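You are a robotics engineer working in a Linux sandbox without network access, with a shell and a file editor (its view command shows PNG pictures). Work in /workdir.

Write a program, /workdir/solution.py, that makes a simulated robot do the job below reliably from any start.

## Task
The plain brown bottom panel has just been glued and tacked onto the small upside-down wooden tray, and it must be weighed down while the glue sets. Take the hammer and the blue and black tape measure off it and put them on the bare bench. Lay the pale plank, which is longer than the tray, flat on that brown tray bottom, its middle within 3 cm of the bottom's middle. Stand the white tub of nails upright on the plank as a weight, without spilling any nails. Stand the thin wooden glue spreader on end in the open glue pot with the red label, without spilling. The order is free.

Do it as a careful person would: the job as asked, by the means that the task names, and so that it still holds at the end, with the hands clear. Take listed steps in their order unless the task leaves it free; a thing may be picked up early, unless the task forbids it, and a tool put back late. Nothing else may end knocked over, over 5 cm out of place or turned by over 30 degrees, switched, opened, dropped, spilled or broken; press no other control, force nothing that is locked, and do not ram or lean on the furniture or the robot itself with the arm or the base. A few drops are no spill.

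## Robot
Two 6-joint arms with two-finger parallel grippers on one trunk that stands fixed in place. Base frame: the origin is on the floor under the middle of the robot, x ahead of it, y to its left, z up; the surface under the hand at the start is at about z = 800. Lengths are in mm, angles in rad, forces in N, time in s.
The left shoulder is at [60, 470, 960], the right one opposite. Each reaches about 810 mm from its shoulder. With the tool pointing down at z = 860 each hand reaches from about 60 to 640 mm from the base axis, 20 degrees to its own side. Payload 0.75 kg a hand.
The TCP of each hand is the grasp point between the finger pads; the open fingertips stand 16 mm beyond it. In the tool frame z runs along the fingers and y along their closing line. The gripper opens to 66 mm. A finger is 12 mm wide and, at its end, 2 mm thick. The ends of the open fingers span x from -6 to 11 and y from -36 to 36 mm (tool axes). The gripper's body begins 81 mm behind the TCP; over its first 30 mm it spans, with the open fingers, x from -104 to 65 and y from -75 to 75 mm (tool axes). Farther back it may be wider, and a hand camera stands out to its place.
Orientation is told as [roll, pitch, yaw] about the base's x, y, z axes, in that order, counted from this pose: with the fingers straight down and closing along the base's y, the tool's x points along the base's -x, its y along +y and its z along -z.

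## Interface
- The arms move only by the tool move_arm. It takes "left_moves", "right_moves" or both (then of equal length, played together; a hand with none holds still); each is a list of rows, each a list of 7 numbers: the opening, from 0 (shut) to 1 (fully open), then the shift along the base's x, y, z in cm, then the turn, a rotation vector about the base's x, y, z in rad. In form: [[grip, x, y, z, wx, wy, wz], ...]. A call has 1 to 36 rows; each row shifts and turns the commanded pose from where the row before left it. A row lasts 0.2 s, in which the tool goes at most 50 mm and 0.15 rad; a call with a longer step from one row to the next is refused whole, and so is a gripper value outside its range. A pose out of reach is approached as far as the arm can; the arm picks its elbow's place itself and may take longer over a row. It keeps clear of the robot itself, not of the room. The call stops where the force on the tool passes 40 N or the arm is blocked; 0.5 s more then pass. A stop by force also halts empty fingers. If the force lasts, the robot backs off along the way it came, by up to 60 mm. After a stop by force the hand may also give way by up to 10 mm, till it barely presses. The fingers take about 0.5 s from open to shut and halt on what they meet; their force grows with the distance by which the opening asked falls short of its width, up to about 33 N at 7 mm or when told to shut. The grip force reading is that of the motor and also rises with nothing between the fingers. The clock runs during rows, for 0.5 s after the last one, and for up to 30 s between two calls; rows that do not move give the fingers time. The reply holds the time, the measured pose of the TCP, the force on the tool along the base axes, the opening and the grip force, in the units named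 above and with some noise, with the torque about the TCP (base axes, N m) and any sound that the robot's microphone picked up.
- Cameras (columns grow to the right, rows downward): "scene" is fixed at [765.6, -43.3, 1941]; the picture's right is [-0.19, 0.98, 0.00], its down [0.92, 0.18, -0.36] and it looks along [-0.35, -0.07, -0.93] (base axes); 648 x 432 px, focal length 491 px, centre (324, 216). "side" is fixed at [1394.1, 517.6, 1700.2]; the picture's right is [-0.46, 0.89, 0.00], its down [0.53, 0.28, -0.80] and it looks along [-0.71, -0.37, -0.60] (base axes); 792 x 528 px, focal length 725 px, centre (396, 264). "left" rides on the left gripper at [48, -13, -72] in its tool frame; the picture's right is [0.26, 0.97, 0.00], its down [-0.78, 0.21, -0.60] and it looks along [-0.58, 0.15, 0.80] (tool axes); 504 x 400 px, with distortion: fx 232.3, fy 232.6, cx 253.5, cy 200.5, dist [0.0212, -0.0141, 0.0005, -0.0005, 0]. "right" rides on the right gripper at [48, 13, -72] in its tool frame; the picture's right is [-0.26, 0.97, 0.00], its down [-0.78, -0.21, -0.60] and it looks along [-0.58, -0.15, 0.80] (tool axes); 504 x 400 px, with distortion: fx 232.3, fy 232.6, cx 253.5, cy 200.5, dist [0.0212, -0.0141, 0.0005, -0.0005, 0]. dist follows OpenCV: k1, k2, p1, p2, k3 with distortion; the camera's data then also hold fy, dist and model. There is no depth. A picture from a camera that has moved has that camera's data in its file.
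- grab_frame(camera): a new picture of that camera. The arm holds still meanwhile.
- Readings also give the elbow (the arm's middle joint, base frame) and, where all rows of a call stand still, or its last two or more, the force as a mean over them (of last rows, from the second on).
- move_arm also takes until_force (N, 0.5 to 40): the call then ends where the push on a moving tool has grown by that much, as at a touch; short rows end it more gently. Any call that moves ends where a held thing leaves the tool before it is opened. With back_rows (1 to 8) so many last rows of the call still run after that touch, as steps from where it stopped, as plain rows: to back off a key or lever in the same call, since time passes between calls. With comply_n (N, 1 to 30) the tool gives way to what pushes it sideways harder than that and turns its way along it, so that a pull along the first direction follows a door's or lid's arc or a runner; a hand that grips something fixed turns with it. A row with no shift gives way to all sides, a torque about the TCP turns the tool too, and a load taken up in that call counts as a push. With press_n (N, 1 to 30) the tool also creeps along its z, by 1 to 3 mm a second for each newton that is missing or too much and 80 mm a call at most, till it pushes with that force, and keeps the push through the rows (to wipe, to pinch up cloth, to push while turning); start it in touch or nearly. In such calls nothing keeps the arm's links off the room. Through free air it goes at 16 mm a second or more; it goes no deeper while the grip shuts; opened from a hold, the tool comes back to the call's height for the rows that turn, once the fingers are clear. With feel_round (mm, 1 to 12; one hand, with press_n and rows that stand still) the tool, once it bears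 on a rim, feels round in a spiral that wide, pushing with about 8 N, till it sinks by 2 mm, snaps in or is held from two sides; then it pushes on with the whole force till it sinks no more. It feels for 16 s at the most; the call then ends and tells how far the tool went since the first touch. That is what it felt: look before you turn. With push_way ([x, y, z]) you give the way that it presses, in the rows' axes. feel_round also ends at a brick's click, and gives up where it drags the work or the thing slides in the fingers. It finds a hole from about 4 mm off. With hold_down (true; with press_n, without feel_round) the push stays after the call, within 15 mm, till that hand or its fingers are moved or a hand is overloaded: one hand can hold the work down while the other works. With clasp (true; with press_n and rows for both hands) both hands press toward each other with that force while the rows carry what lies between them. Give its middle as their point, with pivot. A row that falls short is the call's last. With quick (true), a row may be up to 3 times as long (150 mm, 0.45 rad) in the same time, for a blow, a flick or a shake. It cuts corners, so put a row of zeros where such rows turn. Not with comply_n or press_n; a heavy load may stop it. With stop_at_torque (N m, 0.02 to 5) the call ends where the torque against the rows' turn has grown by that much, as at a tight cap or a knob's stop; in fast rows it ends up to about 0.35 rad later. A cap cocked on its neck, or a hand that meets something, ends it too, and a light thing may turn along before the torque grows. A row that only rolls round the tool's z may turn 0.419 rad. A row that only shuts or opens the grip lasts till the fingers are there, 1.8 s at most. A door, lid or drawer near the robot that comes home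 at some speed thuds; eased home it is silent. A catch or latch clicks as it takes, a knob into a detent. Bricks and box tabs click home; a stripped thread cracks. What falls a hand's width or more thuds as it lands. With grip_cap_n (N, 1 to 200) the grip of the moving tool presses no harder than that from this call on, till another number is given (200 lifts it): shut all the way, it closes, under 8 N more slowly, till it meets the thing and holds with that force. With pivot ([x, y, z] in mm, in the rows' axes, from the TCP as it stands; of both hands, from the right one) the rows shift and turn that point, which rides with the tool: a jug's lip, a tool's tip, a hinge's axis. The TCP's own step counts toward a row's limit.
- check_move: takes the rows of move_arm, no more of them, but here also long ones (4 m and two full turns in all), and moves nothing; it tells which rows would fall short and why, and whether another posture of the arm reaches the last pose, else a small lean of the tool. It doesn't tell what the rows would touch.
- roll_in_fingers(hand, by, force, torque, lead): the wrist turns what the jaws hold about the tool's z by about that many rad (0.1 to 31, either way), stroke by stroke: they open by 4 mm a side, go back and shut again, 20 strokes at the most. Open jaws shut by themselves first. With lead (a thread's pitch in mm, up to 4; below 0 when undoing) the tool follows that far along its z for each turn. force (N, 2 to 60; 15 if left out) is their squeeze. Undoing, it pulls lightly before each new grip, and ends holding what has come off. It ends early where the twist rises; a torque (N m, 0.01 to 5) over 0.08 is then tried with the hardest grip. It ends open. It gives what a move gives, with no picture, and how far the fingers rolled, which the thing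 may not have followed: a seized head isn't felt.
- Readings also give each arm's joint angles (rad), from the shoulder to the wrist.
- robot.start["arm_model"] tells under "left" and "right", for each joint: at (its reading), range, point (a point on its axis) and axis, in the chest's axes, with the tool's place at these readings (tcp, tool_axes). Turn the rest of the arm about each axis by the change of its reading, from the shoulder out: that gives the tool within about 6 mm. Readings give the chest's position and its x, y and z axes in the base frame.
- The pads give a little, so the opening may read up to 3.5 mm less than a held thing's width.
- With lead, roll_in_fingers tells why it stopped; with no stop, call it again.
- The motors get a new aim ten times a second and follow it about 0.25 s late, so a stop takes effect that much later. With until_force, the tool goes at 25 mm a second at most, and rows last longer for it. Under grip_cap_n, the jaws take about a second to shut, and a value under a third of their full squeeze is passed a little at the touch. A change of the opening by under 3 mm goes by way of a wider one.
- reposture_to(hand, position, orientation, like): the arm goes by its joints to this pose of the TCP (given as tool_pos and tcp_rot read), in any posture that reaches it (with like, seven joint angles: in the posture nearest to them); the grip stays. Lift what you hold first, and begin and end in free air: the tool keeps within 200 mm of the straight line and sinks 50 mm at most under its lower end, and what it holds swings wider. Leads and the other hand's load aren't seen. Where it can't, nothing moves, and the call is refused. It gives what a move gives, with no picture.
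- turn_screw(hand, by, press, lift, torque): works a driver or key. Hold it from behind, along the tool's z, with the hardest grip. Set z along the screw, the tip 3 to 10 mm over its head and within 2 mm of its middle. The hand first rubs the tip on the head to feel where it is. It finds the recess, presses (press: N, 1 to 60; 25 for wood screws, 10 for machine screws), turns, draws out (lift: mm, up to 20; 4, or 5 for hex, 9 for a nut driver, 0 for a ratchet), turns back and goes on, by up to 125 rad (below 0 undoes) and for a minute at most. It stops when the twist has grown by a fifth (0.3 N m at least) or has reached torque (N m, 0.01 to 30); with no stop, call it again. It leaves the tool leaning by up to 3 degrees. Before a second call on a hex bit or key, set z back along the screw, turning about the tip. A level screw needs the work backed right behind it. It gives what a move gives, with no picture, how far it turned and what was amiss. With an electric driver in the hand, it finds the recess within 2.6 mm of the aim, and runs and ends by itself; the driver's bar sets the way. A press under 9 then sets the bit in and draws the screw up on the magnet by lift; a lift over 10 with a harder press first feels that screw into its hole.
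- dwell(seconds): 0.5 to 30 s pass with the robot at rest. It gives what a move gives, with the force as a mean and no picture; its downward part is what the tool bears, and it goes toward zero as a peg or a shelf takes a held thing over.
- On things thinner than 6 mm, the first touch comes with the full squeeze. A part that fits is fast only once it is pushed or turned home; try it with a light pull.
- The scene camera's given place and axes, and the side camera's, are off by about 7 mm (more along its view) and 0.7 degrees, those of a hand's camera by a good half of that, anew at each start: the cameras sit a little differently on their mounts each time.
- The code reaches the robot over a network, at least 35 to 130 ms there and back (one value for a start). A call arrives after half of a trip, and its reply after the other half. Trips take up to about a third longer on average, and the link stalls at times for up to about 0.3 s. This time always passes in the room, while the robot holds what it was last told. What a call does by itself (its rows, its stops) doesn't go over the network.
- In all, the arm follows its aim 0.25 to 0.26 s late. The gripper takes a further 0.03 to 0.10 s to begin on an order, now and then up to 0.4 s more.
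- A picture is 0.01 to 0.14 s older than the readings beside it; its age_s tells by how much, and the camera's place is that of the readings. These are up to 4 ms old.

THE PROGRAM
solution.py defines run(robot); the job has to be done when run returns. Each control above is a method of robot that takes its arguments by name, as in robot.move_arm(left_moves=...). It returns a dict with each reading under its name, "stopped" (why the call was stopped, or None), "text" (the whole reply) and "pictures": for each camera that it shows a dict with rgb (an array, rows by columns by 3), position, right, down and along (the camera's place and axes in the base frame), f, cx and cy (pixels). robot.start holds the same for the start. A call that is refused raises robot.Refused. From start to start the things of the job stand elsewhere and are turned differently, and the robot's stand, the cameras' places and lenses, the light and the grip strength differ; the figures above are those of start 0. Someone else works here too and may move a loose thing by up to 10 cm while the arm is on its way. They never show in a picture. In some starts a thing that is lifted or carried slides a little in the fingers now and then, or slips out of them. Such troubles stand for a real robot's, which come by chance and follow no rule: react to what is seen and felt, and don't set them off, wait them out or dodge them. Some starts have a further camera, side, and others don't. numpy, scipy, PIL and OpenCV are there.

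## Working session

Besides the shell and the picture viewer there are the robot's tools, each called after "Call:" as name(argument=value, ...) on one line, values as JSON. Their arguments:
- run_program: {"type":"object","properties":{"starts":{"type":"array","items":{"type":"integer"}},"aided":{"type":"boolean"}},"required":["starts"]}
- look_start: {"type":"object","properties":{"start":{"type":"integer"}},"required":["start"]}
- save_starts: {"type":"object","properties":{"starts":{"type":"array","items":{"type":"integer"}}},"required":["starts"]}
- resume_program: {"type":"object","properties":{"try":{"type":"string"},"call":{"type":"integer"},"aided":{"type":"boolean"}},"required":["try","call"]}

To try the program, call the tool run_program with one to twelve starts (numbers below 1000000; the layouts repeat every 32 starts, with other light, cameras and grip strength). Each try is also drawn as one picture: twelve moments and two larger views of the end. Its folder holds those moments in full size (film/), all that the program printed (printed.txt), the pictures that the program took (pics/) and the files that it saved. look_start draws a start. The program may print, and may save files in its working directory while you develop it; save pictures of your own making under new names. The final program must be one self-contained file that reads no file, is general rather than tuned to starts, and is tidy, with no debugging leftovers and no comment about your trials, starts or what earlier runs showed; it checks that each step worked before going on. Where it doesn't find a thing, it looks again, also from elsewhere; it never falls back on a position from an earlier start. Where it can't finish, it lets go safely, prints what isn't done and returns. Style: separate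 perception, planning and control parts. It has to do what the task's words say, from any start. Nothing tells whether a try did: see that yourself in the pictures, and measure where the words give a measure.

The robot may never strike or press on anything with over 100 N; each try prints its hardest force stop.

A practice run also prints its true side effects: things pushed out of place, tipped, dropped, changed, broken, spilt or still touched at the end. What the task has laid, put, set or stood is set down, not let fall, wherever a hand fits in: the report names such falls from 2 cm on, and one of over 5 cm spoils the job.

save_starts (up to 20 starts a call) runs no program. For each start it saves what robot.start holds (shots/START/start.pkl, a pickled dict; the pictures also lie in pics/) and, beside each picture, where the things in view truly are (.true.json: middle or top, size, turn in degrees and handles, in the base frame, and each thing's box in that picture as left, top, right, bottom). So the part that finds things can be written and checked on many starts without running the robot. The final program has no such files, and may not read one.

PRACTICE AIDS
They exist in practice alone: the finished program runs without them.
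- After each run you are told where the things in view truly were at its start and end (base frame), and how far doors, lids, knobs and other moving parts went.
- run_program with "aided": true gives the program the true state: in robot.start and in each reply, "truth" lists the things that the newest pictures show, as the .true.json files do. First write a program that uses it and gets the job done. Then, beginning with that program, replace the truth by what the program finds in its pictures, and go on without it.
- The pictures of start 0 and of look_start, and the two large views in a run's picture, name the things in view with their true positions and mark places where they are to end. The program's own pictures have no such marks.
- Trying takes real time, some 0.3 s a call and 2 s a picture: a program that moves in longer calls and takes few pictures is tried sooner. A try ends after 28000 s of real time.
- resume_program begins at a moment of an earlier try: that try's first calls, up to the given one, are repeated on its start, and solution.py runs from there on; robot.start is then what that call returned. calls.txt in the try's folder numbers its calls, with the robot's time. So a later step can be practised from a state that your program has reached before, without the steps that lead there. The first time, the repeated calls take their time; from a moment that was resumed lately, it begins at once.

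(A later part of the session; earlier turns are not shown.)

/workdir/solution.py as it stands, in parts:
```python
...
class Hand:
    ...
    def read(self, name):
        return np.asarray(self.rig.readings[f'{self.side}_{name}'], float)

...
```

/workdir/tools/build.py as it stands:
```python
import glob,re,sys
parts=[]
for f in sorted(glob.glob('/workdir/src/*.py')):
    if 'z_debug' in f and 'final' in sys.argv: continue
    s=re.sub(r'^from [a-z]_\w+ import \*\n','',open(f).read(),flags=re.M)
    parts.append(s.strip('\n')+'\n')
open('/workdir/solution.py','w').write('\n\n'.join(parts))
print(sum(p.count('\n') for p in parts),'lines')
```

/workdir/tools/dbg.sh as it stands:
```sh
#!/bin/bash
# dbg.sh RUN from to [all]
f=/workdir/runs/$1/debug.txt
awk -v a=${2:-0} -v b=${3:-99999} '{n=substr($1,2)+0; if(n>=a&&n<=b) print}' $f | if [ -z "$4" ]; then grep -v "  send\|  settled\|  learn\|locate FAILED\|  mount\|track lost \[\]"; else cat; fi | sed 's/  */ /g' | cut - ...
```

Call:
run_program(starts=[41034,41135,41232,41329,41429,41526,41625,41722,41821,41918,42015,42105], aided=true)

```text
start 41034: the program ran to its end; ended at 471 s after 264 calls; force stops 0; side effects: none; picture: runs/036_start41034/film.png
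truly, at the start (base frame, mm): tape measure middle [412.0, -100.0, 885.0], turned 90.0 degrees; concrete bench top [930.0, 10.0, 800.0], turned 90.0 degrees; hammer middle [488.0, -88.0, 863.0], turned 90.0 degrees; plank middle [271.0, -151.0, 810.0], turned 90.0 degrees; tray bottom middle [462.0, -40.0, 849.0], turned 90.0 degrees; nail tub middle [488.0, 174.0, 827.0], turned -11.0 degrees; glue spreader middle [365.0, 349.0, 805.0], turned -142.0 degrees; glue pot top [311.0, 205.0, 804.0], turned -142.0 degrees; glue pot middle [311.0, 205.0, 858.0], turned -142.0 degrees; tray frame middle [462.0, -40.0, 823.0], turned 90.0 degrees; dry leaf middle [619.0, -430.0, 805.0], turned 26.0 degrees; glue pot lid middle [650.0, 400.0, 805.0], turned 90.0 degrees
truly, at the end (base frame, mm): tape measure middle [528.0, -328.0, 833.0], turned 90.0 degrees; concrete bench top [930.0, 10.0, 800.0], turned 90.0 degrees; hammer middle [413.0, -355.0, 811.0], turned 90.0 degrees; plank middle [465.0, -38.0, 862.0], turned 90.0 degrees; tray bottom middle [462.0, -40.0, 849.0], turned 90.0 degrees; nail tub middle [465.0, -42.0, 899.0], turned -14.0 degrees; glue spreader middle [322.0, 219.0, 897.0], turned 47.0 degrees; glue pot top [311.0, 205.0, 804.0], turned -142.0 degrees; sanding block middle [310.0, -620.0, 815.0], turned 98.0 degrees; timber block middle [350.0, 750.0, 822.0], turned 95.0 degrees; short slat middle [300.0, -1000.0, 806.0], turned 86.0 degrees
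t471 cpu 168 calls 265

start 41135: the program ran to its end; ended at 676 s after 363 calls; force stops 1, the hardest at 40 N; side effects: none; picture: runs/036_start41135/film.png
truly, at the start (base frame, mm): tape measure middle [511.0, -176.0, 885.0], turned 90.0 degrees; concrete bench top [980.0, 60.0, 800.0], turned 90.0 degrees; hammer middle [586.0, -164.0, 863.0], turned 90.0 degrees; plank middle [330.0, -156.0, 810.0], turned 90.0 degrees; tray bottom middle [560.0, -116.0, 849.0], turned 90.0 degrees; nail tub middle [609.0, 106.0, 827.0], turned -152.0 degrees; glue spreader middle [506.0, 379.0, 805.0], turned -89.0 degrees; glue pot top [335.0, 197.0, 804.0], turned -116.0 degrees; glue pot middle [335.0, 197.0, 858.0], turned -116.0 degrees; sanding block middle [360.0, -570.0, 815.0], turned 98.0 degrees; tray frame middle [530.0, -635.0, 823.0], turned 94.0 degrees; short slat middle [350.0, -950.0, 806.0], turned 86.0 degrees; short slat middle [420.0, -955.0, 806.0], turned 93.0 degrees; long slat middle [495.0, -910.0, 806.0], turned 88.0 degrees; long slat middle [570.0, -915.0, 806.0], turned 92.0 degrees; tray frame middle [560.0, -116.0, 823.0], turned 90.0 degrees
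truly, at the end (base frame, mm): tape measure middle [536.0, -370.0, 833.0], turned 90.0 degrees; concrete bench top [980.0, 60.0, 800.0], turned 90.0 degrees; hammer middle [427.0, -376.0, 811.0], turned 75.0 degrees; plank middle [564.0, -113.0, 862.0], turned 89.0 degrees; tray bottom middle [560.0, -116.0, 849.0], turned 90.0 degrees; nail tub middle [565.0, -116.0, 899.0], turned 149.0 degrees; glue spreader middle [351.0, 183.0, 905.0], turned -40.0 degrees; glue pot top [335.0, 197.0, 804.0], turned -116.0 degrees; timber block middle [400.0, 800.0, 822.0], turned 95.0 degrees; short slat middle [350.0, -950.0, 806.0], turned 86.0 degrees; sanding block middle [360.0, -570.0, 815.0], turned 98.0 degrees
t476 Setback: the nail tub slipped out of the fingers
t563 Setback: the right arm stopped in row 2 (right hand): the force on the tool passed its limit at 40 N (the readings are from after the stop); the commanded pose is now the measured one
t675 cpu 192 calls 364

start 41232: the program ran to its end; ended at 542 s after 303 calls; force stops 3, the hardest at 40 N; side effects: none; picture: runs/036_start41232/film.png
truly, at the start (base frame, mm): tape measure middle [460.0, -67.0, 885.0], turned 90.0 degrees; concrete bench top [930.0, 10.0, 800.0], turned 90.0 degrees; hammer middle [535.0, -55.0, 863.0], turned 90.0 degrees; plank middle [278.0, 21.0, 810.0], turned 90.0 degrees; tray bottom middle [510.0, -7.0, 849.0], turned 90.0 degrees; nail tub middle [531.0, 219.0, 827.0], turned 164.0 degrees; glue spreader middle [506.0, 453.0, 805.0], turned -125.0 degrees; glue pot top [380.0, 304.0, 804.0], turned -156.0 degrees; sanding block middle [310.0, -620.0, 815.0], turned 98.0 degrees; tray frame middle [480.0, -685.0, 823.0], turned 94.0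 degrees; glue pot middle [380.0, 304.0, 858.0], turned -156.0 degrees; dry leaf middle [655.0, -622.0, 803.0], turned 33.0 degrees; long slat middle [445.0, -960.0, 806.0], turned 88.0 degrees; dry leaf middle [691.0, -558.0, 805.0], turned -61.0 degrees; long slat middle [520.0, -965.0, 806.0], turned 92.0 degrees; dry leaf middle [618.0, -430.0, 805.0], turned 26.0 degrees
truly, at the end (base frame, mm): tape measure middle [487.0, -252.0, 833.0], turned 90.0 degrees; concrete bench top [930.0, 10.0, 800.0], turned 90.0 degrees; hammer middle [388.0, -274.0, 811.0], turned 96.0 degrees; plank middle [511.0, -9.0, 862.0], turned 83.0 degrees; tray bottom middle [510.0, -7.0, 849.0], turned 90.0 degrees; nail tub middle [520.0, -5.0, 899.0], turned 163.0 degrees; glue spreader middle [398.0, 292.0, 906.0], turned -38.0 degrees; glue pot top [380.0, 304.0, 804.0], turned -156.0 degrees; timber block middle [350.0, 750.0, 822.0], turned 95.0 degrees; sanding block middle [310.0, -620.0, 815.0], turned 98.0 degrees; short slat middle [300.0, -1000.0, 806.0], turned 86.0 degrees
truly, parts that move: pincers handle turns from 0 (shut) to 32 (open) degrees: 25 at the start, 25 to 25 on the way, 25 at the end
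t200 Setback: the right arm stopped in row 4 (right hand): the force on the tool passed its limit at 40 N (the readings are from after the stop); the commanded pose is now the measured one
t206 Setback: the right arm stopped in row 4 (right hand): the force on the tool passed its limit at 40 N (the readings are from after the stop); the commanded pose is now the measured one
t212 Setback: the right arm stopped in row 1 (right hand): the force on the tool passed its limit at 40 N (the readings are from after the stop); the commanded pose is now the measured one
t466 Setback: not where it was: glue spreader
t542 cpu 181 calls 304

start 41329: the program ran to its end; ended at 482 s after 272 calls; force stops 0; side effects: none; picture: runs/036_start41329/film.png
truly, at the start (base frame, mm): tape measure middle [460.0, -128.0, 885.0], turned 90.0 degrees; concrete bench top [930.0, 60.0, 800.0], turned 90.0 degrees; hammer middle [535.0, -116.0, 863.0], turned 90.0 degrees; plank middle [374.0, -147.0, 810.0], turned 90.0 degrees; tray bottom middle [510.0, -68.0, 849.0], turned 90.0 degrees; nail tub middle [483.0, 169.0, 827.0], turned -70.0 degrees; glue spreader middle [359.0, 474.0, 805.0], turned 35.0 degrees; glue pot middle [261.0, 148.0, 858.0], turned -2.0 degrees; sanding block middle [310.0, -570.0, 815.0], turned 98.0 degrees; tray frame middle [480.0, -635.0, 823.0], turned 94.0 degrees; long slat middle [445.0, -910.0, 806.0], turned 88.0 degrees; short slat middle [300.0, -950.0, 806.0], turned 86.0 degrees; short slat middle [370.0, -955.0, 806.0], turned 93.0 degrees; tray frame middle [510.0, -68.0, 823.0], turned 90.0 degrees; long slat middle [520.0, -915.0, 806.0], turned 92.0 degrees; glue pot lid middle [650.0, 450.0, 805.0], turned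 90.0 degrees
truly, at the end (base frame, mm): tape measure middle [542.0, -398.0, 833.0], turned 90.0 degrees; concrete bench top [930.0, 60.0, 800.0], turned 90.0 degrees; hammer middle [486.0, -364.0, 811.0], turned 81.0 degrees; plank middle [514.0, -69.0, 862.0], turned 89.0 degrees; tray bottom middle [510.0, -68.0, 849.0], turned 90.0 degrees; nail tub middle [525.0, -69.0, 899.0], turned -94.0 degrees; glue spreader middle [266.0, 129.0, 904.0], turned -81.0 degrees; timber block middle [350.0, 800.0, 822.0], turned 95.0 degrees; sanding block middle [310.0, -570.0, 815.0], turned 98.0 degrees; short slat middle [300.0, -950.0, 806.0], turned 86.0 degrees; short slat middle [370.0, -955.0, 806.0], turned 93.0 degrees
truly, parts that move: pincers handle turns from 0 (shut) to 32 (open) degrees: 25 at the start, 25 to 25 on the way, 25 at the end
t165 Not where it was: hammer
t482 cpu 172 calls 273

start 41429: the program ran to its end; ended at 508 s after 279 calls; force stops 0; side effects: none; picture: runs/036_start41429/film.png
truly, at the start (base frame, mm): tape measure middle [460.0, -80.0, 885.0], turned 90.0 degrees; concrete bench top [930.0, 60.0, 800.0], turned 90.0 degrees; hammer middle [535.0, -68.0, 863.0], turned 90.0 degrees; plank middle [274.0, -79.0, 810.0], turned 90.0 degrees; tray bottom middle [510.0, -20.0, 849.0], turned 90.0 degrees; nail tub middle [489.0, 216.0, 827.0], turned -152.0 degrees; glue spreader middle [454.0, 455.0, 805.0], turned 141.0 degrees; glue pot top [284.0, 224.0, 804.0], turned -38.0 degrees; sanding block middle [310.0, -570.0, 815.0], turned 98.0 degrees; tray frame middle [480.0, -635.0, 823.0], turned 94.0 degrees; glue pot middle [284.0, 224.0, 858.0], turned -38.0 degrees; long slat middle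 [445.0, -910.0, 806.0], turned 88.0 degrees; short slat middle [370.0, -955.0, 806.0], turned 93.0 degrees; short slat middle [300.0, -950.0, 806.0], turned 86.0 degrees; long slat middle [520.0, -915.0, 806.0], turned 92.0 degrees; dry leaf middle [655.0, -572.0, 803.0], turned 33.0 degrees
truly, at the end (base frame, mm): tape measure middle [505.0, -261.0, 833.0], turned 90.0 degrees; hammer middle [415.0, -300.0, 811.0], turned 96.0 degrees; plank middle [512.0, -16.0, 862.0], turned 83.0 degrees; tray bottom middle [510.0, -20.0, 849.0], turned 90.0 degrees; nail tub middle [510.0, -26.0, 899.0], turned -166.0 degrees; glue spreader middle [299.0, 217.0, 898.0], turned -28.0 degrees; glue pot top [284.0, 224.0, 804.0], turned -38.0 degrees; timber block middle [350.0, 800.0, 822.0], turned 95.0 degrees; short slat middle [300.0, -950.0, 806.0], turned 86.0 degrees; sanding block middle [310.0, -570.0, 815.0], turned 98.0 degrees; short slat middle [370.0, -955.0, 806.0], turned 93.0 degrees
t92 Not where it was: tape measure
t508 cpu 172 calls 280

start 41526: the program ran to its end; ended at 492 s after 268 calls; force stops 0; side effects: none; picture: runs/036_start41526/film.png
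truly, at the start (base frame, mm): tape measure middle [407.0, -100.0, 885.0], turned 90.0 degrees; concrete bench top [930.0, 10.0, 800.0], turned 90.0 degrees; hammer middle [482.0, -88.0, 863.0], turned 90.0 degrees; plank middle [278.0, -117.0, 810.0], turned 90.0 degrees; tray bottom middle [457.0, -40.0, 849.0], turned 90.0 degrees; nail tub middle [490.0, 179.0, 827.0], turned -91.0 degrees; glue spreader middle [432.0, 430.0, 805.0], turned 162.0 degrees; glue pot top [349.0, 152.0, 804.0], turned -146.0 degrees; glue pot middle [349.0, 152.0, 858.0], turned -146.0 degrees; tray frame middle [457.0, -40.0, 823.0], turned 90.0 degrees
truly, at the end (base frame, mm): tape measure middle [546.0, -264.0, 833.0], turned 76.0 degrees; concrete bench top [930.0, 10.0, 800.0], turned 90.0 degrees; hammer middle [415.0, -383.0, 811.0], turned 90.0 degrees; plank middle [458.0, -43.0, 862.0], turned 89.0 degrees; tray bottom middle [457.0, -40.0, 849.0], turned 90.0 degrees; nail tub middle [458.0, -43.0, 899.0], turned -106.0 degrees; glue spreader middle [356.0, 137.0, 898.0], turned -71.0 degrees; glue pot top [349.0, 152.0, 804.0], turned -146.0 degrees; sanding block middle [310.0, -620.0, 815.0], turned 98.0 degrees; short slat middle [300.0, -1000.0, 806.0], turned 86.0 degrees; tray frame middle [480.0, -685.0, 823.0], turned 94.0 degrees
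t492 cpu 160 calls 269

start 41625: the program ran to its end; ended at 649 s after 347 calls; force stops 0; side effects: none; picture: runs/036_start41625/film.png
truly, at the start (base frame, mm): tape measure middle [457.0, -196.0, 885.0], turned 88.0 degrees; concrete bench top [930.0, 60.0, 800.0], turned 90.0 degrees; hammer middle [535.0, -189.0, 863.0], turned 90.0 degrees; plank middle [375.0, -152.0, 810.0], turned 90.0 degrees; tray bottom middle [510.0, -141.0, 849.0], turned 90.0 degrees; nail tub middle [535.0, 97.0, 827.0], turned -174.0 degrees; glue spreader middle [417.0, 150.0, 805.0], turned -97.0 degrees; glue pot top [308.0, 191.0, 804.0], turned -48.0 degrees; glue pot middle [308.0, 191.0, 858.0], turned -48.0 degrees; tray frame middle [510.0, -141.0, 823.0], turned 90.0 degrees; dry leaf middle [618.0, -380.0, 805.0], turned 26.0 degrees; sanding block middle [310.0, -570.0, 815.0], turned 98.0 degrees; dry leaf middle [671.0, -391.0, 802.0], turned 25.0 degrees
truly, at the end (base frame, mm): tape measure middle [370.0, -406.0, 833.0], turned 88.0 degrees; concrete bench top [930.0, 60.0, 800.0], turned 90.0 degrees; hammer middle [578.0, -454.0, 811.0], turned 104.0 degrees; plank middle [512.0, -142.0, 862.0], turned 89.0 degrees; tray bottom middle [510.0, -141.0, 849.0], turned 90.0 degrees; nail tub middle [514.0, -142.0, 899.0], turned 124.0 degrees; glue spreader middle [299.0, 206.0, 897.0], turned 124.0 degrees; glue pot top [308.0, 191.0, 804.0], turned -48.0 degrees; short slat middle [300.0, -950.0, 806.0], turned 86.0 degrees; sanding block middle [310.0, -570.0, 815.0], turned 98.0 degrees; short slat middle [370.0, -955.0, 806.0], turned 93.0 degrees
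t649 cpu 233 calls 348

start 41722: the program ran to its end; ended at 463 s after 235 calls; force stops 2, the hardest at 40 N; side effects: none; picture: runs/036_start41722/film.png
truly, at the start (base frame, mm): tape measure middle [510.0, -107.0, 885.0], turned 90.0 degrees; concrete bench top [980.0, 60.0, 800.0], turned 90.0 degrees; hammer middle [585.0, -95.0, 863.0], turned 90.0 degrees; plank middle [405.0, -178.0, 810.0], turned 90.0 degrees; tray bottom middle [560.0, -47.0, 849.0], turned 90.0 degrees; nail tub middle [605.0, 185.0, 827.0], turned -105.0 degrees; glue spreader middle [412.0, 475.0, 805.0], turned -137.0 degrees; glue pot top [405.0, 328.0, 804.0], turned -18.0 degrees; glue pot middle [405.0, 328.0, 858.0], turned -18.0 degrees; tray frame middle [560.0, -47.0, 823.0], turned 90.0 degrees
truly, at the end (base frame, mm): tape measure middle [566.0, -356.0, 833.0], turned 75.0 degrees; concrete bench top [980.0, 60.0, 800.0], turned 90.0 degrees; hammer middle [435.0, 143.0, 811.0], turned 95.0 degrees; plank middle [549.0, -46.0, 862.0], turned 104.0 degrees; tray bottom middle [560.0, -47.0, 849.0], turned 90.0 degrees; nail tub middle [551.0, -54.0, 899.0], turned -109.0 degrees; glue spreader middle [414.0, 315.0, 898.0], turned -57.0 degrees; glue pot top [405.0, 328.0, 804.0], turned -17.0 degrees; timber block middle [400.0, 800.0, 822.0], turned 95.0 degrees; short slat middle [350.0, -950.0, 806.0], turned 86.0 degrees; sanding block middle [360.0, -570.0, 815.0], turned 98.0 degrees
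t208 Setback: the left arm stopped in row 5 (left hand): the force on the tool passed its limit at 40 N (the readings are from after the stop); the commanded pose is now the measured one
t213 Setback: the left arm stopped in row 4 (left hand): the force on the tool passed its limit at 40 N (the readings are from after the stop); the commanded pose is now the measured one
t463 cpu 165 calls 236

start 41821: the program ran to its end; ended at 711 s after 415 calls; force stops 0; side effects: none; picture: runs/036_start41821/film.png
truly, at the start (base frame, mm): tape measure middle [452.0, -87.0, 885.0], turned 99.0 degrees; concrete bench top [930.0, 60.0, 800.0], turned 90.0 degrees; hammer middle [535.0, -79.0, 863.0], turned 90.0 degrees; plank middle [332.0, 60.0, 810.0], turned 90.0 degrees; tray bottom middle [510.0, -31.0, 849.0], turned 90.0 degrees; nail tub middle [512.0, 190.0, 827.0], turned -93.0 degrees; glue spreader middle [398.0, 519.0, 805.0], turned -38.0 degrees; glue pot top [387.0, 330.0, 804.0], turned -118.0 degrees; glue pot middle [387.0, 330.0, 858.0], turned -118.0 degrees; tray frame middle [510.0, -31.0, 823.0], turned 90.0 degrees; glue pot lid middle [650.0, 450.0, 805.0], turned 90.0 degrees
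truly, at the end (base frame, mm): tape measure middle [421.0, -239.0, 833.0], turned 100.0 degrees; concrete bench top [930.0, 60.0, 800.0], turned 90.0 degrees; hammer middle [534.0, -371.0, 811.0], turned 82.0 degrees; plank middle [509.0, -31.0, 862.0], turned 90.0 degrees; tray bottom middle [510.0, -31.0, 849.0], turned 90.0 degrees; nail tub middle [513.0, -32.0, 899.0], turned -42.0 degrees; glue spreader middle [397.0, 317.0, 898.0], turned -61.0 degrees; glue pot top [387.0, 330.0, 804.0], turned -118.0 degrees; timber block middle [350.0, 800.0, 822.0], turned 95.0 degrees; sanding block middle [310.0, -570.0, 815.0], turned 98.0 degrees; short slat middle [300.0, -950.0, 806.0], turned 86.0 degrees
t420 Not where it was: glue spreader
t460 Setback: the glue spreader has swung in the fingers
t535 Setback: the glue spreader has swung in the fingers
t611 Setback: the glue spreader has swung in the fingers
t711 cpu 214 calls 416

start 41918: the program ran to its end; ended at 549 s after 304 calls; force stops 0; side effects: none; picture: runs/036_start41918/film.png
truly, at the start (base frame, mm): tape measure middle [456.0, -153.0, 885.0], turned 83.0 degrees; concrete bench top [930.0, 110.0, 800.0], turned 90.0 degrees; hammer middle [535.0, -153.0, 863.0], turned 90.0 degrees; plank middle [381.0, -149.0, 810.0], turned 90.0 degrees; tray bottom middle [510.0, -105.0, 849.0], turned 90.0 degrees; nail tub middle [535.0, 104.0, 827.0], turned 97.0 degrees; glue spreader middle [361.0, 408.0, 805.0], turned 14.0 degrees; glue pot top [453.0, 268.0, 804.0], turned 68.0 degrees; glue pot middle [453.0, 268.0, 858.0], turned 68.0 degrees; tray frame middle [510.0, -105.0, 823.0], turned 90.0 degrees; sanding block middle [310.0, -520.0, 815.0], turned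 98.0 degrees; dry leaf middle [618.0, -330.0, 805.0], turned 26.0 degrees
truly, at the end (base frame, mm): tape measure middle [292.0, -314.0, 833.0], turned 83.0 degrees; concrete bench top [930.0, 110.0, 800.0], turned 90.0 degrees; hammer middle [548.0, -406.0, 811.0], turned 150.0 degrees; plank middle [513.0, -103.0, 862.0], turned 90.0 degrees; tray bottom middle [510.0, -105.0, 849.0], turned 90.0 degrees; nail tub middle [512.0, -106.0, 899.0], turned 64.0 degrees; glue spreader middle [439.0, 257.0, 897.0], turned -135.0 degrees; glue pot top [453.0, 268.0, 804.0], turned 68.0 degrees; short slat middle [300.0, -900.0, 806.0], turned 86.0 degrees; short slat middle [370.0, -905.0, 806.0], turned 93.0 degrees; sanding block middle [310.0, -520.0, 815.0], turned 98.0 degrees
t549 cpu 178 calls 305

start 42015: the program ran to its end; ended at 480 s after 277 calls; force stops 0; side effects: none; picture: runs/036_start42015/film.png
truly, at the start (base frame, mm): tape measure middle [391.0, 0.0, 885.0], turned 90.0 degrees; concrete bench top [930.0, 110.0, 800.0], turned 90.0 degrees; hammer middle [466.0, 12.0, 863.0], turned 90.0 degrees; plank middle [310.0, -15.0, 810.0], turned 90.0 degrees; tray bottom middle [441.0, 60.0, 849.0], turned 90.0 degrees; nail tub middle [425.0, 288.0, 827.0], turned -12.0 degrees; glue spreader middle [433.0, 453.0, 805.0], turned -142.0 degrees; glue pot top [276.0, 359.0, 804.0], turned -124.0 degrees; tray frame middle [441.0, 60.0, 823.0], turned 90.0 degrees; nail middle [372.0, 153.0, 842.0], turned 90.0 degrees; glue pot middle [276.0, 359.0, 858.0], turned -124.0 degrees; dry leaf middle [619.0, -330.0, 805.0], turned 26.0 degrees; glue pot lid middle [650.0, 500.0, 805.0], turned 90.0 degrees
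truly, at the end (base frame, mm): tape measure middle [395.0, -266.0, 833.0], turned 90.0 degrees; concrete bench top [930.0, 110.0, 800.0], turned 90.0 degrees; hammer middle [598.0, 291.0, 811.0], turned 105.0 degrees; plank middle [442.0, 57.0, 862.0], turned 90.0 degrees; tray bottom middle [441.0, 60.0, 849.0], turned 90.0 degrees; nail tub middle [444.0, 55.0, 899.0], turned -64.0 degrees; glue spreader middle [279.0, 343.0, 898.0], turned -87.0 degrees; glue pot top [276.0, 359.0, 804.0], turned -124.0 degrees; timber block middle [350.0, 850.0, 822.0], turned 95.0 degrees; short slat middle [300.0, -900.0, 806.0], turned 86.0 degrees; sanding block middle [310.0, -520.0, 815.0], turned 98.0 degrees; short slat middle [370.0, -905.0, 806.0], turned 93.0 degrees
truly, parts that move: pincers handle turns from 0 (shut) to 32 (open) degrees: 25 at the start, 25 to 25 on the way, 25 at the end
t480 cpu 160 calls 278

start 42105: the program ran to its end; ended at 799 s after 409 calls; force stops 0; side effects: none; picture: runs/036_start42105/film.png
truly, at the start (base frame, mm): tape measure middle [457.0, -196.0, 885.0], turned 88.0 degrees; concrete bench top [930.0, 60.0, 800.0], turned 90.0 degrees; hammer middle [535.0, -189.0, 863.0], turned 90.0 degrees; plank middle [375.0, -152.0, 810.0], turned 90.0 degrees; tray bottom middle [510.0, -141.0, 849.0], turned 90.0 degrees; nail tub middle [535.0, 97.0, 827.0], turned -174.0 degrees; glue spreader middle [417.0, 150.0, 805.0], turned -97.0 degrees; glue pot top [308.0, 191.0, 804.0], turned -48.0 degrees; glue pot middle [308.0, 191.0, 858.0], turned -48.0 degrees; tray frame middle [510.0, -141.0, 823.0], turned 90.0 degrees; twig middle [672.0, 160.0, 801.0], turned 29.0 degrees
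truly, at the end (base frame, mm): tape measure middle [543.0, -418.0, 833.0], turned 93.0 degrees; concrete bench top [930.0, 60.0, 800.0], turned 90.0 degrees; hammer middle [375.0, -438.0, 811.0], turned 15.0 degrees; plank middle [510.0, -140.0, 862.0], turned 90.0 degrees; tray bottom middle [510.0, -141.0, 849.0], turned 90.0 degrees; nail tub middle [512.0, -144.0, 899.0], turned 140.0 degrees; glue spreader middle [292.0, 183.0, 897.0], turned -137.0 degrees; glue pot top [308.0, 191.0, 804.0], turned -48.0 degrees; timber block middle [350.0, 800.0, 822.0], turned 95.0 degrees; short slat middle [300.0, -950.0, 806.0], turned 86.0 degrees; sanding block middle [310.0, -570.0, 815.0], turned 98.0 degrees; short slat middle [370.0, -955.0, 806.0], turned 93.0 degrees
t123 Setback: the tape measure slipped out of the fingers
t599 Not where it was: glue spreader
t599 Setback: the way to the glue spreader has to be planned anew
t799 cpu 296 calls 410
```

```bash
cd /workdir && W=230 tools/dbg.sh 036_start41135 0 400 | grep "PLAN\|TAKEN\|Setback\|LOWERED\|HELD\|SOUND\|find" | cut -c1-230; echo; W=200 tools/dbg.sh 036_start41821 230 420 | grep "PLAN\|TAKEN\|Setback\|LOWERED\|HELD\|SOUND\|find\|swung"
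```

```text
[7 t16] find ['tray [ 568. -116. 826.] 90', 'plank [ 337. -155. 810.] 90', 'nail tub [617. 105. 827.] 0', 'tape meas [ 517. -175. 886.] 89', 'hammer [ 595. -165. 864.] -90', 'glue pot [344. 198. 858.] 0', 'glue spre [515. 380. 804
[18 t56] find ['tray [ 568. -116. 826.] 90', 'plank [ 337. -154. 810.] 90', 'nail tub [617. 105. 827.] 0', 'tape meas [ 518. -174. 886.] 86', 'hammer [ 594. -164. 864.] -90', 'glue pot [345. 197. 858.] 0', 'glue spre [515. 378. 80
[18 t56] PLAN tape measure aside_goal ('right', 1.9, 'tips', array([ 0., 0., 27.]), 'z', array([ 1.7, -0. , -9.8]), 'direct', True)
[38 t115] TAKEN tape measure open 31.5 grip 32.7
[43 t125] HELD tape meas [ 533. -371. 856.] 91 tilt 0.3 TRUE [528.0, -372.0, 859.0] yaw 91.0 tilt 0 z [826.0, 893.0] open 31.5
[55 t135] LOWERED [ 4.1 0.5 -2.9 -0.1 -0.8 -0.3] tape meas [ 539. -370. 831.] 91
[61 t146] PLAN hammer aside_goal ('right', 5.4, 'tips', array([ 0. , -28. , 5.2]), 'z', array([ 0. , 5.6, -8.3]), 'direct', True)
[80 t190] TAKEN hammer open 22.6 grip 32.9
[87 t204] HELD hammer [ 427. -380. 832.] -105 tilt 0.2 TRUE [421.0, -383.0, 832.0] yaw 74.0 tilt 0 z [821.0, 844.0] open 22.6
[101 t216] LOWERED [ 4.3 3.3 -0.7 0. -1.4 0.5] hammer [ 433. -374. 811.] -104
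[106 t226] PLAN nail tub aside_goal ('left', 2.1, 'tips', array([-28.3, 54.7, 27. ]), 'z', array([ 2.6, -1. , -9.6]), 'direct', True)
[126 t262] TAKEN nail tub open 2.7 grip 33.2
[132 t271] HELD nail tub [492. 171. 862.] -15 tilt 1.2 TRUE [485.0, 174.0, 862.0] yaw -165.0 tilt 0 z [834.0, 890.0] open 2.7
[145 t283] LOWERED [ 5. -2.1 -1.3 -0.5 -1. -0. ] nail tub [495. 168. 827.] -15
[151 t295] PLAN plank plank_goal ('right', 1.9, 'tips', array([0., 0., 5.]), 'z', array([ 4.7, -0. , -8.8]), 'direct', True)
[169 t321] TAKEN plank open 53.6 grip 33.4
[174 t330] HELD plank [ 569. -117. 887.] 89 tilt 0.1 TRUE [562.0, -114.0, 888.0] yaw 90.0 tilt 1 z [873.0, 902.0] open 53.6
[184 t340] LOWERED [ 2.2 -0.1 -1.1 0.4 -0.5 -0.4] plank [ 569. -116. 861.] 89
[192 t358] PLAN nail tub tub_goal ('left', 1.2, 'tips', array([-30.8, -53.3, 27. ]), 'z', array([ 1.1, 1.9, -9.8]), 'direct', False)
[210 t394] TAKEN nail tub open 2.2 grip 33.0
[218 t409] HELD nail tub [384. 67. 847.] -30 tilt 0.6 TRUE [374.0, 66.0, 843.0] yaw 180.0 tilt 1 z [814.0, 871.0] open 2.2
[229 t418] LOWERED [-0.4 -2.3 3.2 -0.7 -0.5 -0.2] nail tub [385. 62. 830.] -30
[236 t434] PLAN nail tub tub_goal ('right', 0.1, 'tips', array([ 30.8, -53.3, 27. ]), 'z', array([-1.1, 1.9, -9.8]), 'direct', True)
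[253 t469] TAKEN nail tub open 2.3 grip 33.0
[256 t476] PRINT Setback: the nail tub slipped out of the fingers
[263 t494] find ['nail tub [387. 60. 827.] 0']
[273 t526] find ['nail tub [389. 61. 827.] 0']
[273 t526] PLAN nail tub tub_goal ('right', 0.1, 'tips', array([ -0. , -61.6, 27. ]), 'z', array([ 0. , 2.2, -9.8]), 'direct', True)
[293 t560] TAKEN nail tub open 2.3 grip 33.4
[295 t563] PRINT Setback: the right arm stopped in row 2 (right hand): the force on the tool passed its limit at 40 N (the readings are from after the stop); the commanded pose is now the measured one
[296 t563] HELD nail tub [392. 64. 862.] -0 tilt 1.0 TRUE [380.0, 63.0, 857.0] yaw -180.0 tilt 1 z [828.0, 885.0] open 2.9
[303 t576] HELD nail tub [ 572. -119. 932.] -31 tilt 0.7 TRUE [562.0, -119.0, 926.0] yaw 149.0 tilt 1 z [898.0, 955.0] open 2.6
[312 t585] LOWERED [ 2.8 1. 5.2 0.6 -0.8 0. ] nail tub [ 573. -115. 905.] -31
[320 t602] PLAN glue spreader pot_goal ('left', 0.6, 'tips', array([-42., 0., 5.]), 'z', array([ 5. , 0. , -8.7]), 'direct', True)
[338 t629] HELD glue spre [513. 381. 803.] 90 tilt 0.1 TRUE [504.0, 379.0, 805.0] yaw -90.0 tilt 2 z [800.0, 810.0] open 13.5
[338 t629] TAKEN glue spreader open 13.5 grip 33.4
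[346 t652] HELD glue spre [ 339. 198. 1060.] -37 tilt 90.7 TRUE [331.0, 199.0, 1065.0] yaw 148.0 tilt 91 z [961.0, 1168.0] open 13.4
[358 t666] LOWERED [ 3.2 -1.8 -5.3 -1. 0.1 0.8] glue spre [347. 195. 903.] -97

[247 t443] HELD glue spre [455. 555. 807.] 142 tilt 0.5 TRUE [447.0, 573.0, 805.0] yaw -37.0 tilt 0 z [800.0, 811.0] open 13.1
[247 t443] TAKEN glue spreader open 13.1 grip 33.4
[255 t460] HELD glue spre [ 393. 313. 1059.] -5 tilt 90.9 TRUE [392.0, 325.0, 1055.0] yaw 139.0 tilt 96 z [952.0, 1159.0] open 13.1
[256 t460] swung True
[256 t460] PRINT Setback: the glue spreader has swung in the fingers
[263 t477] HELD glue spre [401. 214. 829.] 4 tilt 0.5 TRUE [397.0, 232.0, 822.0] yaw -176.0 tilt 5 z [808.0, 835.0] open 13.1
[271 t482] LOWERED [ 1.8 -1. 2.7 -0.2 -0.6 -0.6] glue spre [402. 213. 808.] 3
[277 t494] PLAN glue spreader pot_goal ('left', 0.9, 'tips', array([-42., 0., 5.]), 'z', array([ 5. , 0. , -8.7]), 'direct', True)
[295 t520] HELD glue spre [407. 214. 804.] 3 tilt 0.3 TRUE [398.0, 231.0, 805.0] yaw -177.0 tilt 0 z [800.0, 811.0] open 13.2
[295 t520] TAKEN glue spreader open 13.2 grip 33.0
[301 t535] HELD glue spre [ 392. 314. 1057.] 57 tilt 90.0 TRUE [390.0, 327.0, 1058.0] yaw 121.0 tilt 98 z [955.0, 1161.0] open 13.1
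[302 t535] swung True
[302 t535] PRINT Setback: the glue spreader has swung in the fingers
[308 t551] HELD glue spre [446. 215. 834.] 25 tilt 0.5 TRUE [437.0, 231.0, 827.0] yaw -155.0 tilt 8 z [808.0, 846.0] open 13.1
[318 t558] LOWERED [ 1.7 -0.1 0.6 -0. -0.6 0.1] glue spre [447. 215. 806.] 25
[324 t569] PLAN glue spreader pot_goal ('left', 0.7, 'tips', array([-42., 0., 5.]), 'z', array([ 5. , 0. , -8.7]), 'direct', True)
[342 t595] HELD glue spre [446. 215. 804.] 25 tilt 0.4 TRUE [438.0, 232.0, 805.0] yaw -156.0 tilt 1 z [800.0, 811.0] open 13.2
[342 t595] TAKEN glue spreader open 13.2 grip 33.2
[349 t611] HELD glue spre [ 393. 312. 1058.] -4 tilt 90.6 TRUE [388.0, 329.0, 1058.0] yaw 132.0 tilt 95 z [954.0, 1161.0] open 13.2
[350 t611] swung True
[350 t611] PRINT Setback: the glue spreader has swung in the fingers
[357 t627] HELD glue spre [431. 215. 830.] 15 tilt 0.7 TRUE [422.0, 231.0, 823.0] yaw -165.0 tilt 9 z [802.0, 845.0] open 13.2
[366 t634] LOWERED [ 1.3 -1. -0.2 -0. -0.3 -0.5] glue spre [432. 214. 805.] 14
[372 t645] PLAN glue spreader pot_goal ('left', 0.9, 'tips', array([-42., 0., 5.]), 'z', array([ 5. , 0. , -8.7]), 'direct', True)
[391 t672] HELD glue spre [433. 211. 805.] 14 tilt 0.7 TRUE [424.0, 228.0, 805.0] yaw -165.0 tilt 0 z [800.0, 810.0] open 13.3
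[391 t672] TAKEN glue spreader open 13.3 grip 32.8
[398 t689] HELD glue spre [ 393. 313. 1058.] 12 tilt 90.3 TRUE [386.0, 332.0, 1057.0] yaw -160.0 tilt 90 z [954.0, 1161.0] open 13.3
[399 t689] swung False
[409 t701] LOWERED [ 3.8 0. -3.1 -0.9 0. 1.1] glue spre [399. 313. 906.] -91
```

View /workdir/runs/036_start41135/film.png

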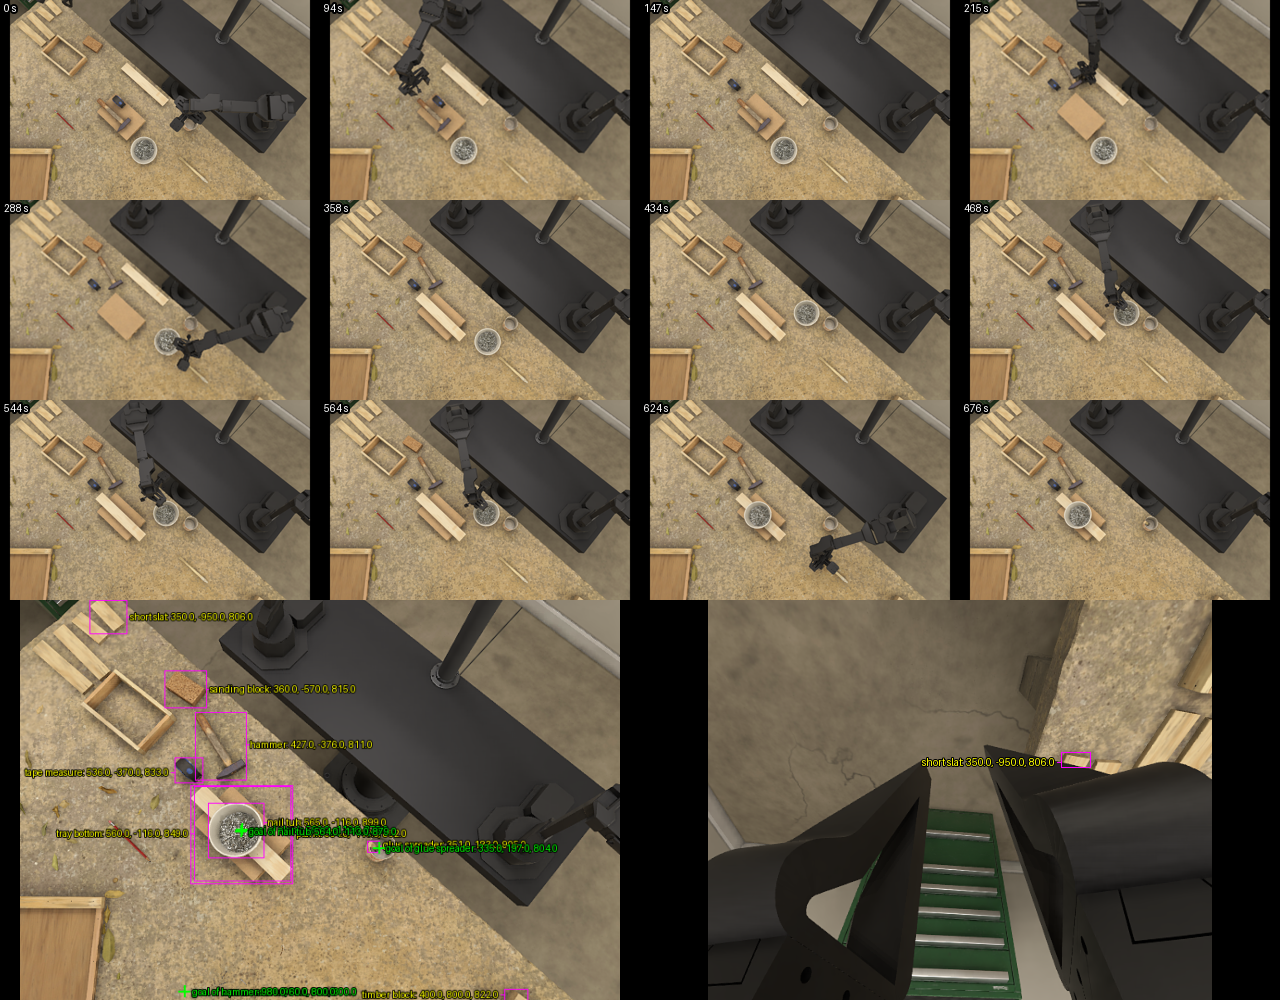

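```bash
cd /workdir && W=250 tools/dbg.sh 036_start41135 246 262 all | grep -v "learn\|track"; echo ...; W=330 tools/dbg.sh 036_start41135 288 304 all | grep -v "learn\|track"; grep -h "TAKEN nail" runs/03[0-6]*/debug.txt | awk '{print $7}' | sort -n | awk '{a[NR]=$1} END {print NR, a[1],a[2],a[3],a[int(NR*.1)],a[int(NR/2)],a[int(NR*.9)],a[NR]}'
```

```text
[246 t463] locate FAILED
[248 t465] send r 5 [ 0. 4.4 -20.3 0.1 -0. -0. ] -> [380.5 -7.4 858. ] F [1.5 0.9 5.4] open 25.8
[249 t466] send r 2 [-0.6 2.6 -9.6 0. 0.2 -0. ] -> [379.8 -5.6 848.6] F [-0.2 -0.7 5.1] open 25.8
[250 t467] send r 1 [ 0.1 2.1 -6. 0. -0. 0.1] -> [379.7 -4. 842.8] F [0.7 0.1 4.8] open 25.8
[250 t467] settled 1.5 0.6
[251 t467] locate FAILED
[253 t469] send r 2 [0. 0. 0. 0. 0. 0.] -> [379. -3.2 842.5] F [-4.5 -7.1 5.2] open 2.3
[253 t469] TAKEN nail tub open 2.3 grip 33.0
[254 t471] send r 8 [ 0.3 0.1 46.8 -0. -0.1 -0.2] -> [374.3 -8.1 855.6] F [ -2.1 -1.3 -11.6] open 2.3
[255 t473] send r 5 [ 4.5 5.2 11. 2.8 -2.1 -0.4] -> [381.2 -1.6 870.7] F [16.8 23.5 -4. ] open 2.3
[255 t473] settled 6 5.0
[256 t476] STOPPED stopped in row 10 (right hand): the held thing left the tool; the commanded pose is now the measured one | time_s: 476.0 left_tool_pos: [103.3, 775.2, 1123.0] left_tcp_rot: [0.007, -0.038, 1.192] left_contact_force: [-0.3, -6.8, -7
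[256 t476] PRINT Setback: the nail tub slipped out of the fingers
[257 t477] send r 2 [0. 0. 0. 0. 0. 0.] -> [381.8 1.9 936.2] F [ 7.9 10.9 4.3] open 0.0
[258 t479] send r 8 [ 0.1 0.2 36.8 0. -0. -0.2] -> [380.3 1.4 964.4] F [ -9.3 -12.6 -8. ] open 0.0
[259 t480] send r 2 [ 1.4 0.5 -14.4 0.5 -0.6 -0.4] -> [383.5 1.9 951.4] F [13.4 16.6 4.6] open 0.0
[259 t480] settled 6 2.2
[261 t493] send r 55 [-255.2 -778. 173.3 4.6 13. -248. ] -> [ 132.8 -773.7 1128.8] F [ 5.1 -15.8 9.2] open 0.0
[262 t494] send r 2 [-3. 3.7 -9. -1.9 -2.5 -0.7] -> [ 128.2 -768.7 1121.6] F [ 4. -14.6 9.1] open 0.0
[262 t494] settled 6 2.7
...
[288 t556] send r 5 [ 0.5 3.9 -19.9 -0. 0.1 -0.3] -> [384.1 -8.7 857.5] F [2.4 1.8 5.8] open 25.9
[289 t557] send r 2 [-0.3 3.4 -9.1 -0.2 -0. 0.3] -> [381.4 -7.5 843.6] F [-13.3 -18.5 0.9] open 25.9
[290 t558] send r 1 [ 2.3 3.5 -1. 0.7 -0.4 0.2] -> [383.9 -4. 842.5] F [-13.7 -18. 2. ] open 25.9
[290 t558] settled 1.5 0.5
[291 t558] locate FAILED
[293 t560] send r 2 [0. 0. 0. 0. 0. 0.] -> [384.2 -2.5 842.7] F [-6.8 -8.5 2.5] open 2.3
[293 t560] TAKEN nail tub open 2.3 grip 33.4
[294 t562] send r 8 [ 0.3 0.1 46.9 -0. -0.1 -0.2] -> [380.5 -6.4 858.4] F [ 0. 0.2 -12. ] open 2.3
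[295 t563] STOPPED stopped in row 2 (right hand): the force on the tool passed its limit at 40 N (the readings are from after the stop); the commanded pose is now the measured one | time_s: 563.3 left_tool_pos: [107.0, 778.0, 1119.3] left_tcp_rot: [0.009, -0.028, 1.18] left_contact_force: [-0.9, -7.0, -7.3] left_torque: [0.3, -0
[295 t563] PRINT Setback: the right arm stopped in row 2 (right hand): the force on the tool passed its limit at 40 N (the readings are from after the stop); the commanded pose is now the measured one
[296 t563] locate FAILED
[296 t563] HELD nail tub [392. 64. 862.] -0 tilt 1.0 TRUE [380.0, 63.0, 857.0] yaw -180.0 tilt 1 z [828.0, 885.0] open 2.9
[298 t566] send r 7 [ 0.2 0.1 33. -0. -0. -0.2] -> [384.8 -2.4 890.7] F [-6.2 -8.3 -8.6] open 2.6
[298 t566] settled 6 4.6
[299 t568] send r 8 [ 0.2 0.2 48. -0. -0. -0.3] -> [385.8 -0.9 929.1] F [ 2.9 5.5 -9.8] open 2.6
[300 t569] send r 2 [-1. -1.4 9.6 0.8 -0.6 -0.1] -> [386.6 -1.1 943.7] F [19.5 27. 1. ] open 2.6
[300 t569] settled 6 5.6
[301 t575] send r 25 [ 148.8 -170. -3.8 0.7 -0.2 -30.5] -> [ 531. -168.8 952.9] F [-11.4 -6.4 -7. ] open 2.6
[302 t576] send r 2 [ 3.1 -1.7 -14.4 -0. 1.1 -0.4] -> [ 534.2 -171.5 947.8] F [-17.4 -10. -3.1] open 2.6
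[302 t576] settled 6 9.2
[303 t576] locate FAILED
[303 t576] HELD nail tub [ 572. -119. 932.] -31 tilt 0.7 TRUE [562.0, -119.0, 926.0] yaw 149.0 tilt 1 z [898.0, 955.0] open 2.6
131 2.1 2.2 2.2 2.4 3.2 3.9 6.4
```

```bash
cd /workdir && python3 tools/build.py final && awk 'length>120' solution.py | wc -l && (python3 -m pyflakes solution.py 2>&1 | head) ; python3 -c "import ast;ast.parse(open('solution.py').read())"; grep -n -i "open(\|truth\|pickle\|debug\|imwrite\|import " solution.py; md5sum solution.py; sed -n 1,195p solution.py
```

```text
1995 lines
0
python3.13: No module named pyflakes
15:from collections import Counter
16:from functools import partial
17:from itertools import islice, product
18:from typing import Callable, NamedTuple
20:import cv2
21:import numpy as np
22:from scipy import fft
23:from scipy.ndimage import gaussian_filter
24:from scipy.optimize import least_squares, linprog
25:from scipy.spatial import ConvexHull
26:from scipy.spatial.transform import Rotation
fd4642800854cd07743aa930b011a6c7  solution.py
"""Weigh down a freshly glued tray bottom, and stand the glue spreader in its pot.

The hammer and the tape measure go from the tray to the bare bench, the plank onto the tray,
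the nail tub onto the plank and the spreader into the glue pot.

Perception   finds each thing by its colours and fits its outline. All places are given in the
             frame of the scene camera's picture of the bench; the hand cameras are tied into
             that frame by the bench's own texture, which also shows where a hand truly is.
Planning     chooses the arm, the grasp, the place and clear paths from shape models.
Control      moves the soft arms in closed loop, and checks every grasp and every setting down.
Job          looks at the bench, does the next open step, and looks again.

Lengths are in mm and angles in rad; a pose is a 4 x 4 matrix.
"""
from collections import Counter
from functools import partial
from itertools import islice, product
from typing import Callable, NamedTuple

import cv2
import numpy as np
from scipy import fft
from scipy.ndimage import gaussian_filter
from scipy.optimize import least_squares, linprog
from scipy.spatial import ConvexHull
from scipy.spatial.transform import Rotation

# ======================================================================================
# Geometry
# ======================================================================================

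X, Y, Z = np.eye(3)
TOOL_DOWN = np.diag([-1.0, 1.0, -1.0])
BENCH = 800.0
STEP_SCALE = np.array([1, 1, 1, 0.004, 0.004, 0.004])


def turn(vector):
    """Rotation matrices of one or many rotation vectors."""
    vector = np.asarray(vector, float)
    return Rotation.from_rotvec(vector.reshape(-1, 3)).as_matrix().reshape(*vector.shape, 3)


def about(axis, angle):
    return turn(np.multiply.outer(angle, axis))


def frame(rotation=np.eye(3), origin=(0.0, 0.0, 0.0)):
    """One or many poses from rotations and origins."""
    rotation, origin = np.asarray(rotation), np.asarray(origin)
    pose = np.zeros((*np.broadcast_shapes(rotation.shape[:-2], origin.shape[:-1]), 4, 4))
    pose[..., :3, :3], pose[..., :3, 3], pose[..., 3, 3] = rotation, origin, 1
    return pose


def shift(vector):
    return frame(origin=vector)


def raised(poses, height):
    return shift(height * Z) @ poses


def backed(poses, distance):
    return poses @ shift(-distance * Z)


def drawn_up(poses, distance):
    """Tool poses moved the steepest way up that stays between the finger pads."""
    way = Z - poses[..., :3, 1] * poses[..., 2, 1, None]
    return shift(distance * way / length(way)[..., None]) @ poses


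def inverse(pose):
    rotation = np.swapaxes(pose[..., :3, :3], -1, -2)
    return frame(rotation, -(rotation @ pose[..., :3, 3:])[..., 0])


def apply(pose, points):
    """A list of points, carried by one pose or by each of many."""
    return np.asarray(points, float) @ np.swapaxes(pose[..., :3, :3], -1, -2) + pose[..., None, :3, 3]


def difference(start, end):
    """The shift and the turn, in base axes, that lead from one pose to another."""
    rotation = end[..., :3, :3] @ np.swapaxes(start[..., :3, :3], -1, -2)
    vector = Rotation.from_matrix(rotation.reshape(-1, 3, 3)).as_rotvec().reshape(rotation.shape[:-1])
    return np.concatenate([end[..., :3, 3] - start[..., :3, 3], vector], -1)


def moved(pose, step):
    """A pose shifted, and turned about its own origin, in base axes."""
    step = np.asarray(step, float)
    return frame(turn(step[..., 3:]) @ pose[..., :3, :3], pose[..., :3, 3] + step[..., :3])


def blend(start, end, count):
    """Poses along the straight way from start to end, both included."""
    return moved(start, np.outer(np.linspace(0, 1, count), difference(start, end)))


def heading(pose):
    return np.arctan2(pose[..., 1, 0], pose[..., 0, 0])


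def wrapped(angle, period=2 * np.pi):
    return (angle + period / 2) % period - period / 2


def length(vectors):
    return np.linalg.norm(vectors, axis=-1)


def ramp(values, zero, one):
    return np.clip((values - zero) / (one - zero), 0, 1)


def box(x, y, z):
    return np.array(list(product(x, y, z)), float)


def circle(radius, height, count=36):
    angles = np.linspace(0, 2 * np.pi, count, endpoint=False)
    return np.c_[radius * np.cos(angles), radius * np.sin(angles), np.full(count, float(height))]


def rectangle(half_x, half_y, height):
    return np.array([(half_x * i, half_y * j, height) for i, j in ((1, 1), (-1, 1), (-1, -1), (1, -1))], float)


def patch(x, y, height, step=4.0):
    """Points that cover a level rectangle."""
    x, y = (np.linspace(low, high, int(round((high - low) / step)) + 1) for low, high in (x, y))
    return box(x, y, [height])


def band(half_x, half_y, height, width):
    """Points that cover a level strip round a rectangle."""
    points = patch((-half_x - width, half_x + width), (-half_y - width, half_y + width), height)
    return points[(np.abs(points[:, 0]) >= half_x) | (np.abs(points[:, 1]) >= half_y)]


def ring(inner, outer, height):
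    points = patch((-outer, outer), (-outer, outer), height, 3.0)
    radius = length(points[:, :2])
    return points[(radius >= inner) & (radius <= outer)]


class Solid:
    """A convex body."""

    def __init__(self, corners, planes=None):
        self.corners = np.asarray(corners, float)
        self.planes = np.unique(ConvexHull(corners).equations.round(4), axis=0) if planes is None else planes
        self.low, self.high = self.corners.min(0), self.corners.max(0)

    def at(self, pose):
        return Solid(apply(pose, self.corners), self.planes @ inverse(pose))

    def distance(self, points):
        """About how far points lie outside the body; below zero inside it."""
        points = np.asarray(points, float)
        result = length(np.maximum(np.maximum(self.low - points, points - self.high), 0))
        near = result < 40
        faces = (points[near] @ self.planes[:, :3].T + self.planes[:, 3]).max(-1)
        result[near] = np.where(result[near] > 0, np.maximum(faces, result[near]), faces)
        return result

    def top_at(self, points):
        """The height of the body's upper side over or under each point; 0 beside the body."""
        upper = self.planes[self.planes[:, 2] > 0.01]
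        heights = ((points[:, :2] @ upper[:, :2].T + upper[:, 3]) / -upper[:, 2]).min(1)
        return np.where(self.distance(np.c_[points[:, :2], heights]) < 2, heights, 0)

    def hides(self, points, eye, margin):
        """Whether the body, grown by the margin, stands between each point and the eye."""
        depth = points @ self.planes[:, :3].T + self.planes[:, 3] - margin
        slope = (eye - points) @ self.planes[:, :3].T
        crossing = -depth / np.where(np.abs(slope) < 1e-9, 1e-9, slope)
        enters = np.where(slope < 0, crossing, 0).max(1)
        leaves = np.where(slope >= 0, crossing, 1).min(1)
        return np.maximum(enters, 0) < np.minimum(leaves, 1)

    def skin(self, step):
        """Points spread along the body's edges and over its faces."""
        points = []
        for triangle in self.corners[ConvexHull(self.corners).simplices]:
            count = int(length(triangle - np.roll(triangle, 1, 0)).max() / step * 2) + 1
            weights = [(i, j, count - i - j) for i in range(count + 1) for j in range(count + 1 - i)]
            points.append(np.array(weights) @ triangle / count)
        points = np.concatenate([self.corners, *points])
        return points[np.unique(np.round(points / step), axis=0, return_index=True)[1]]


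# ======================================================================================
```

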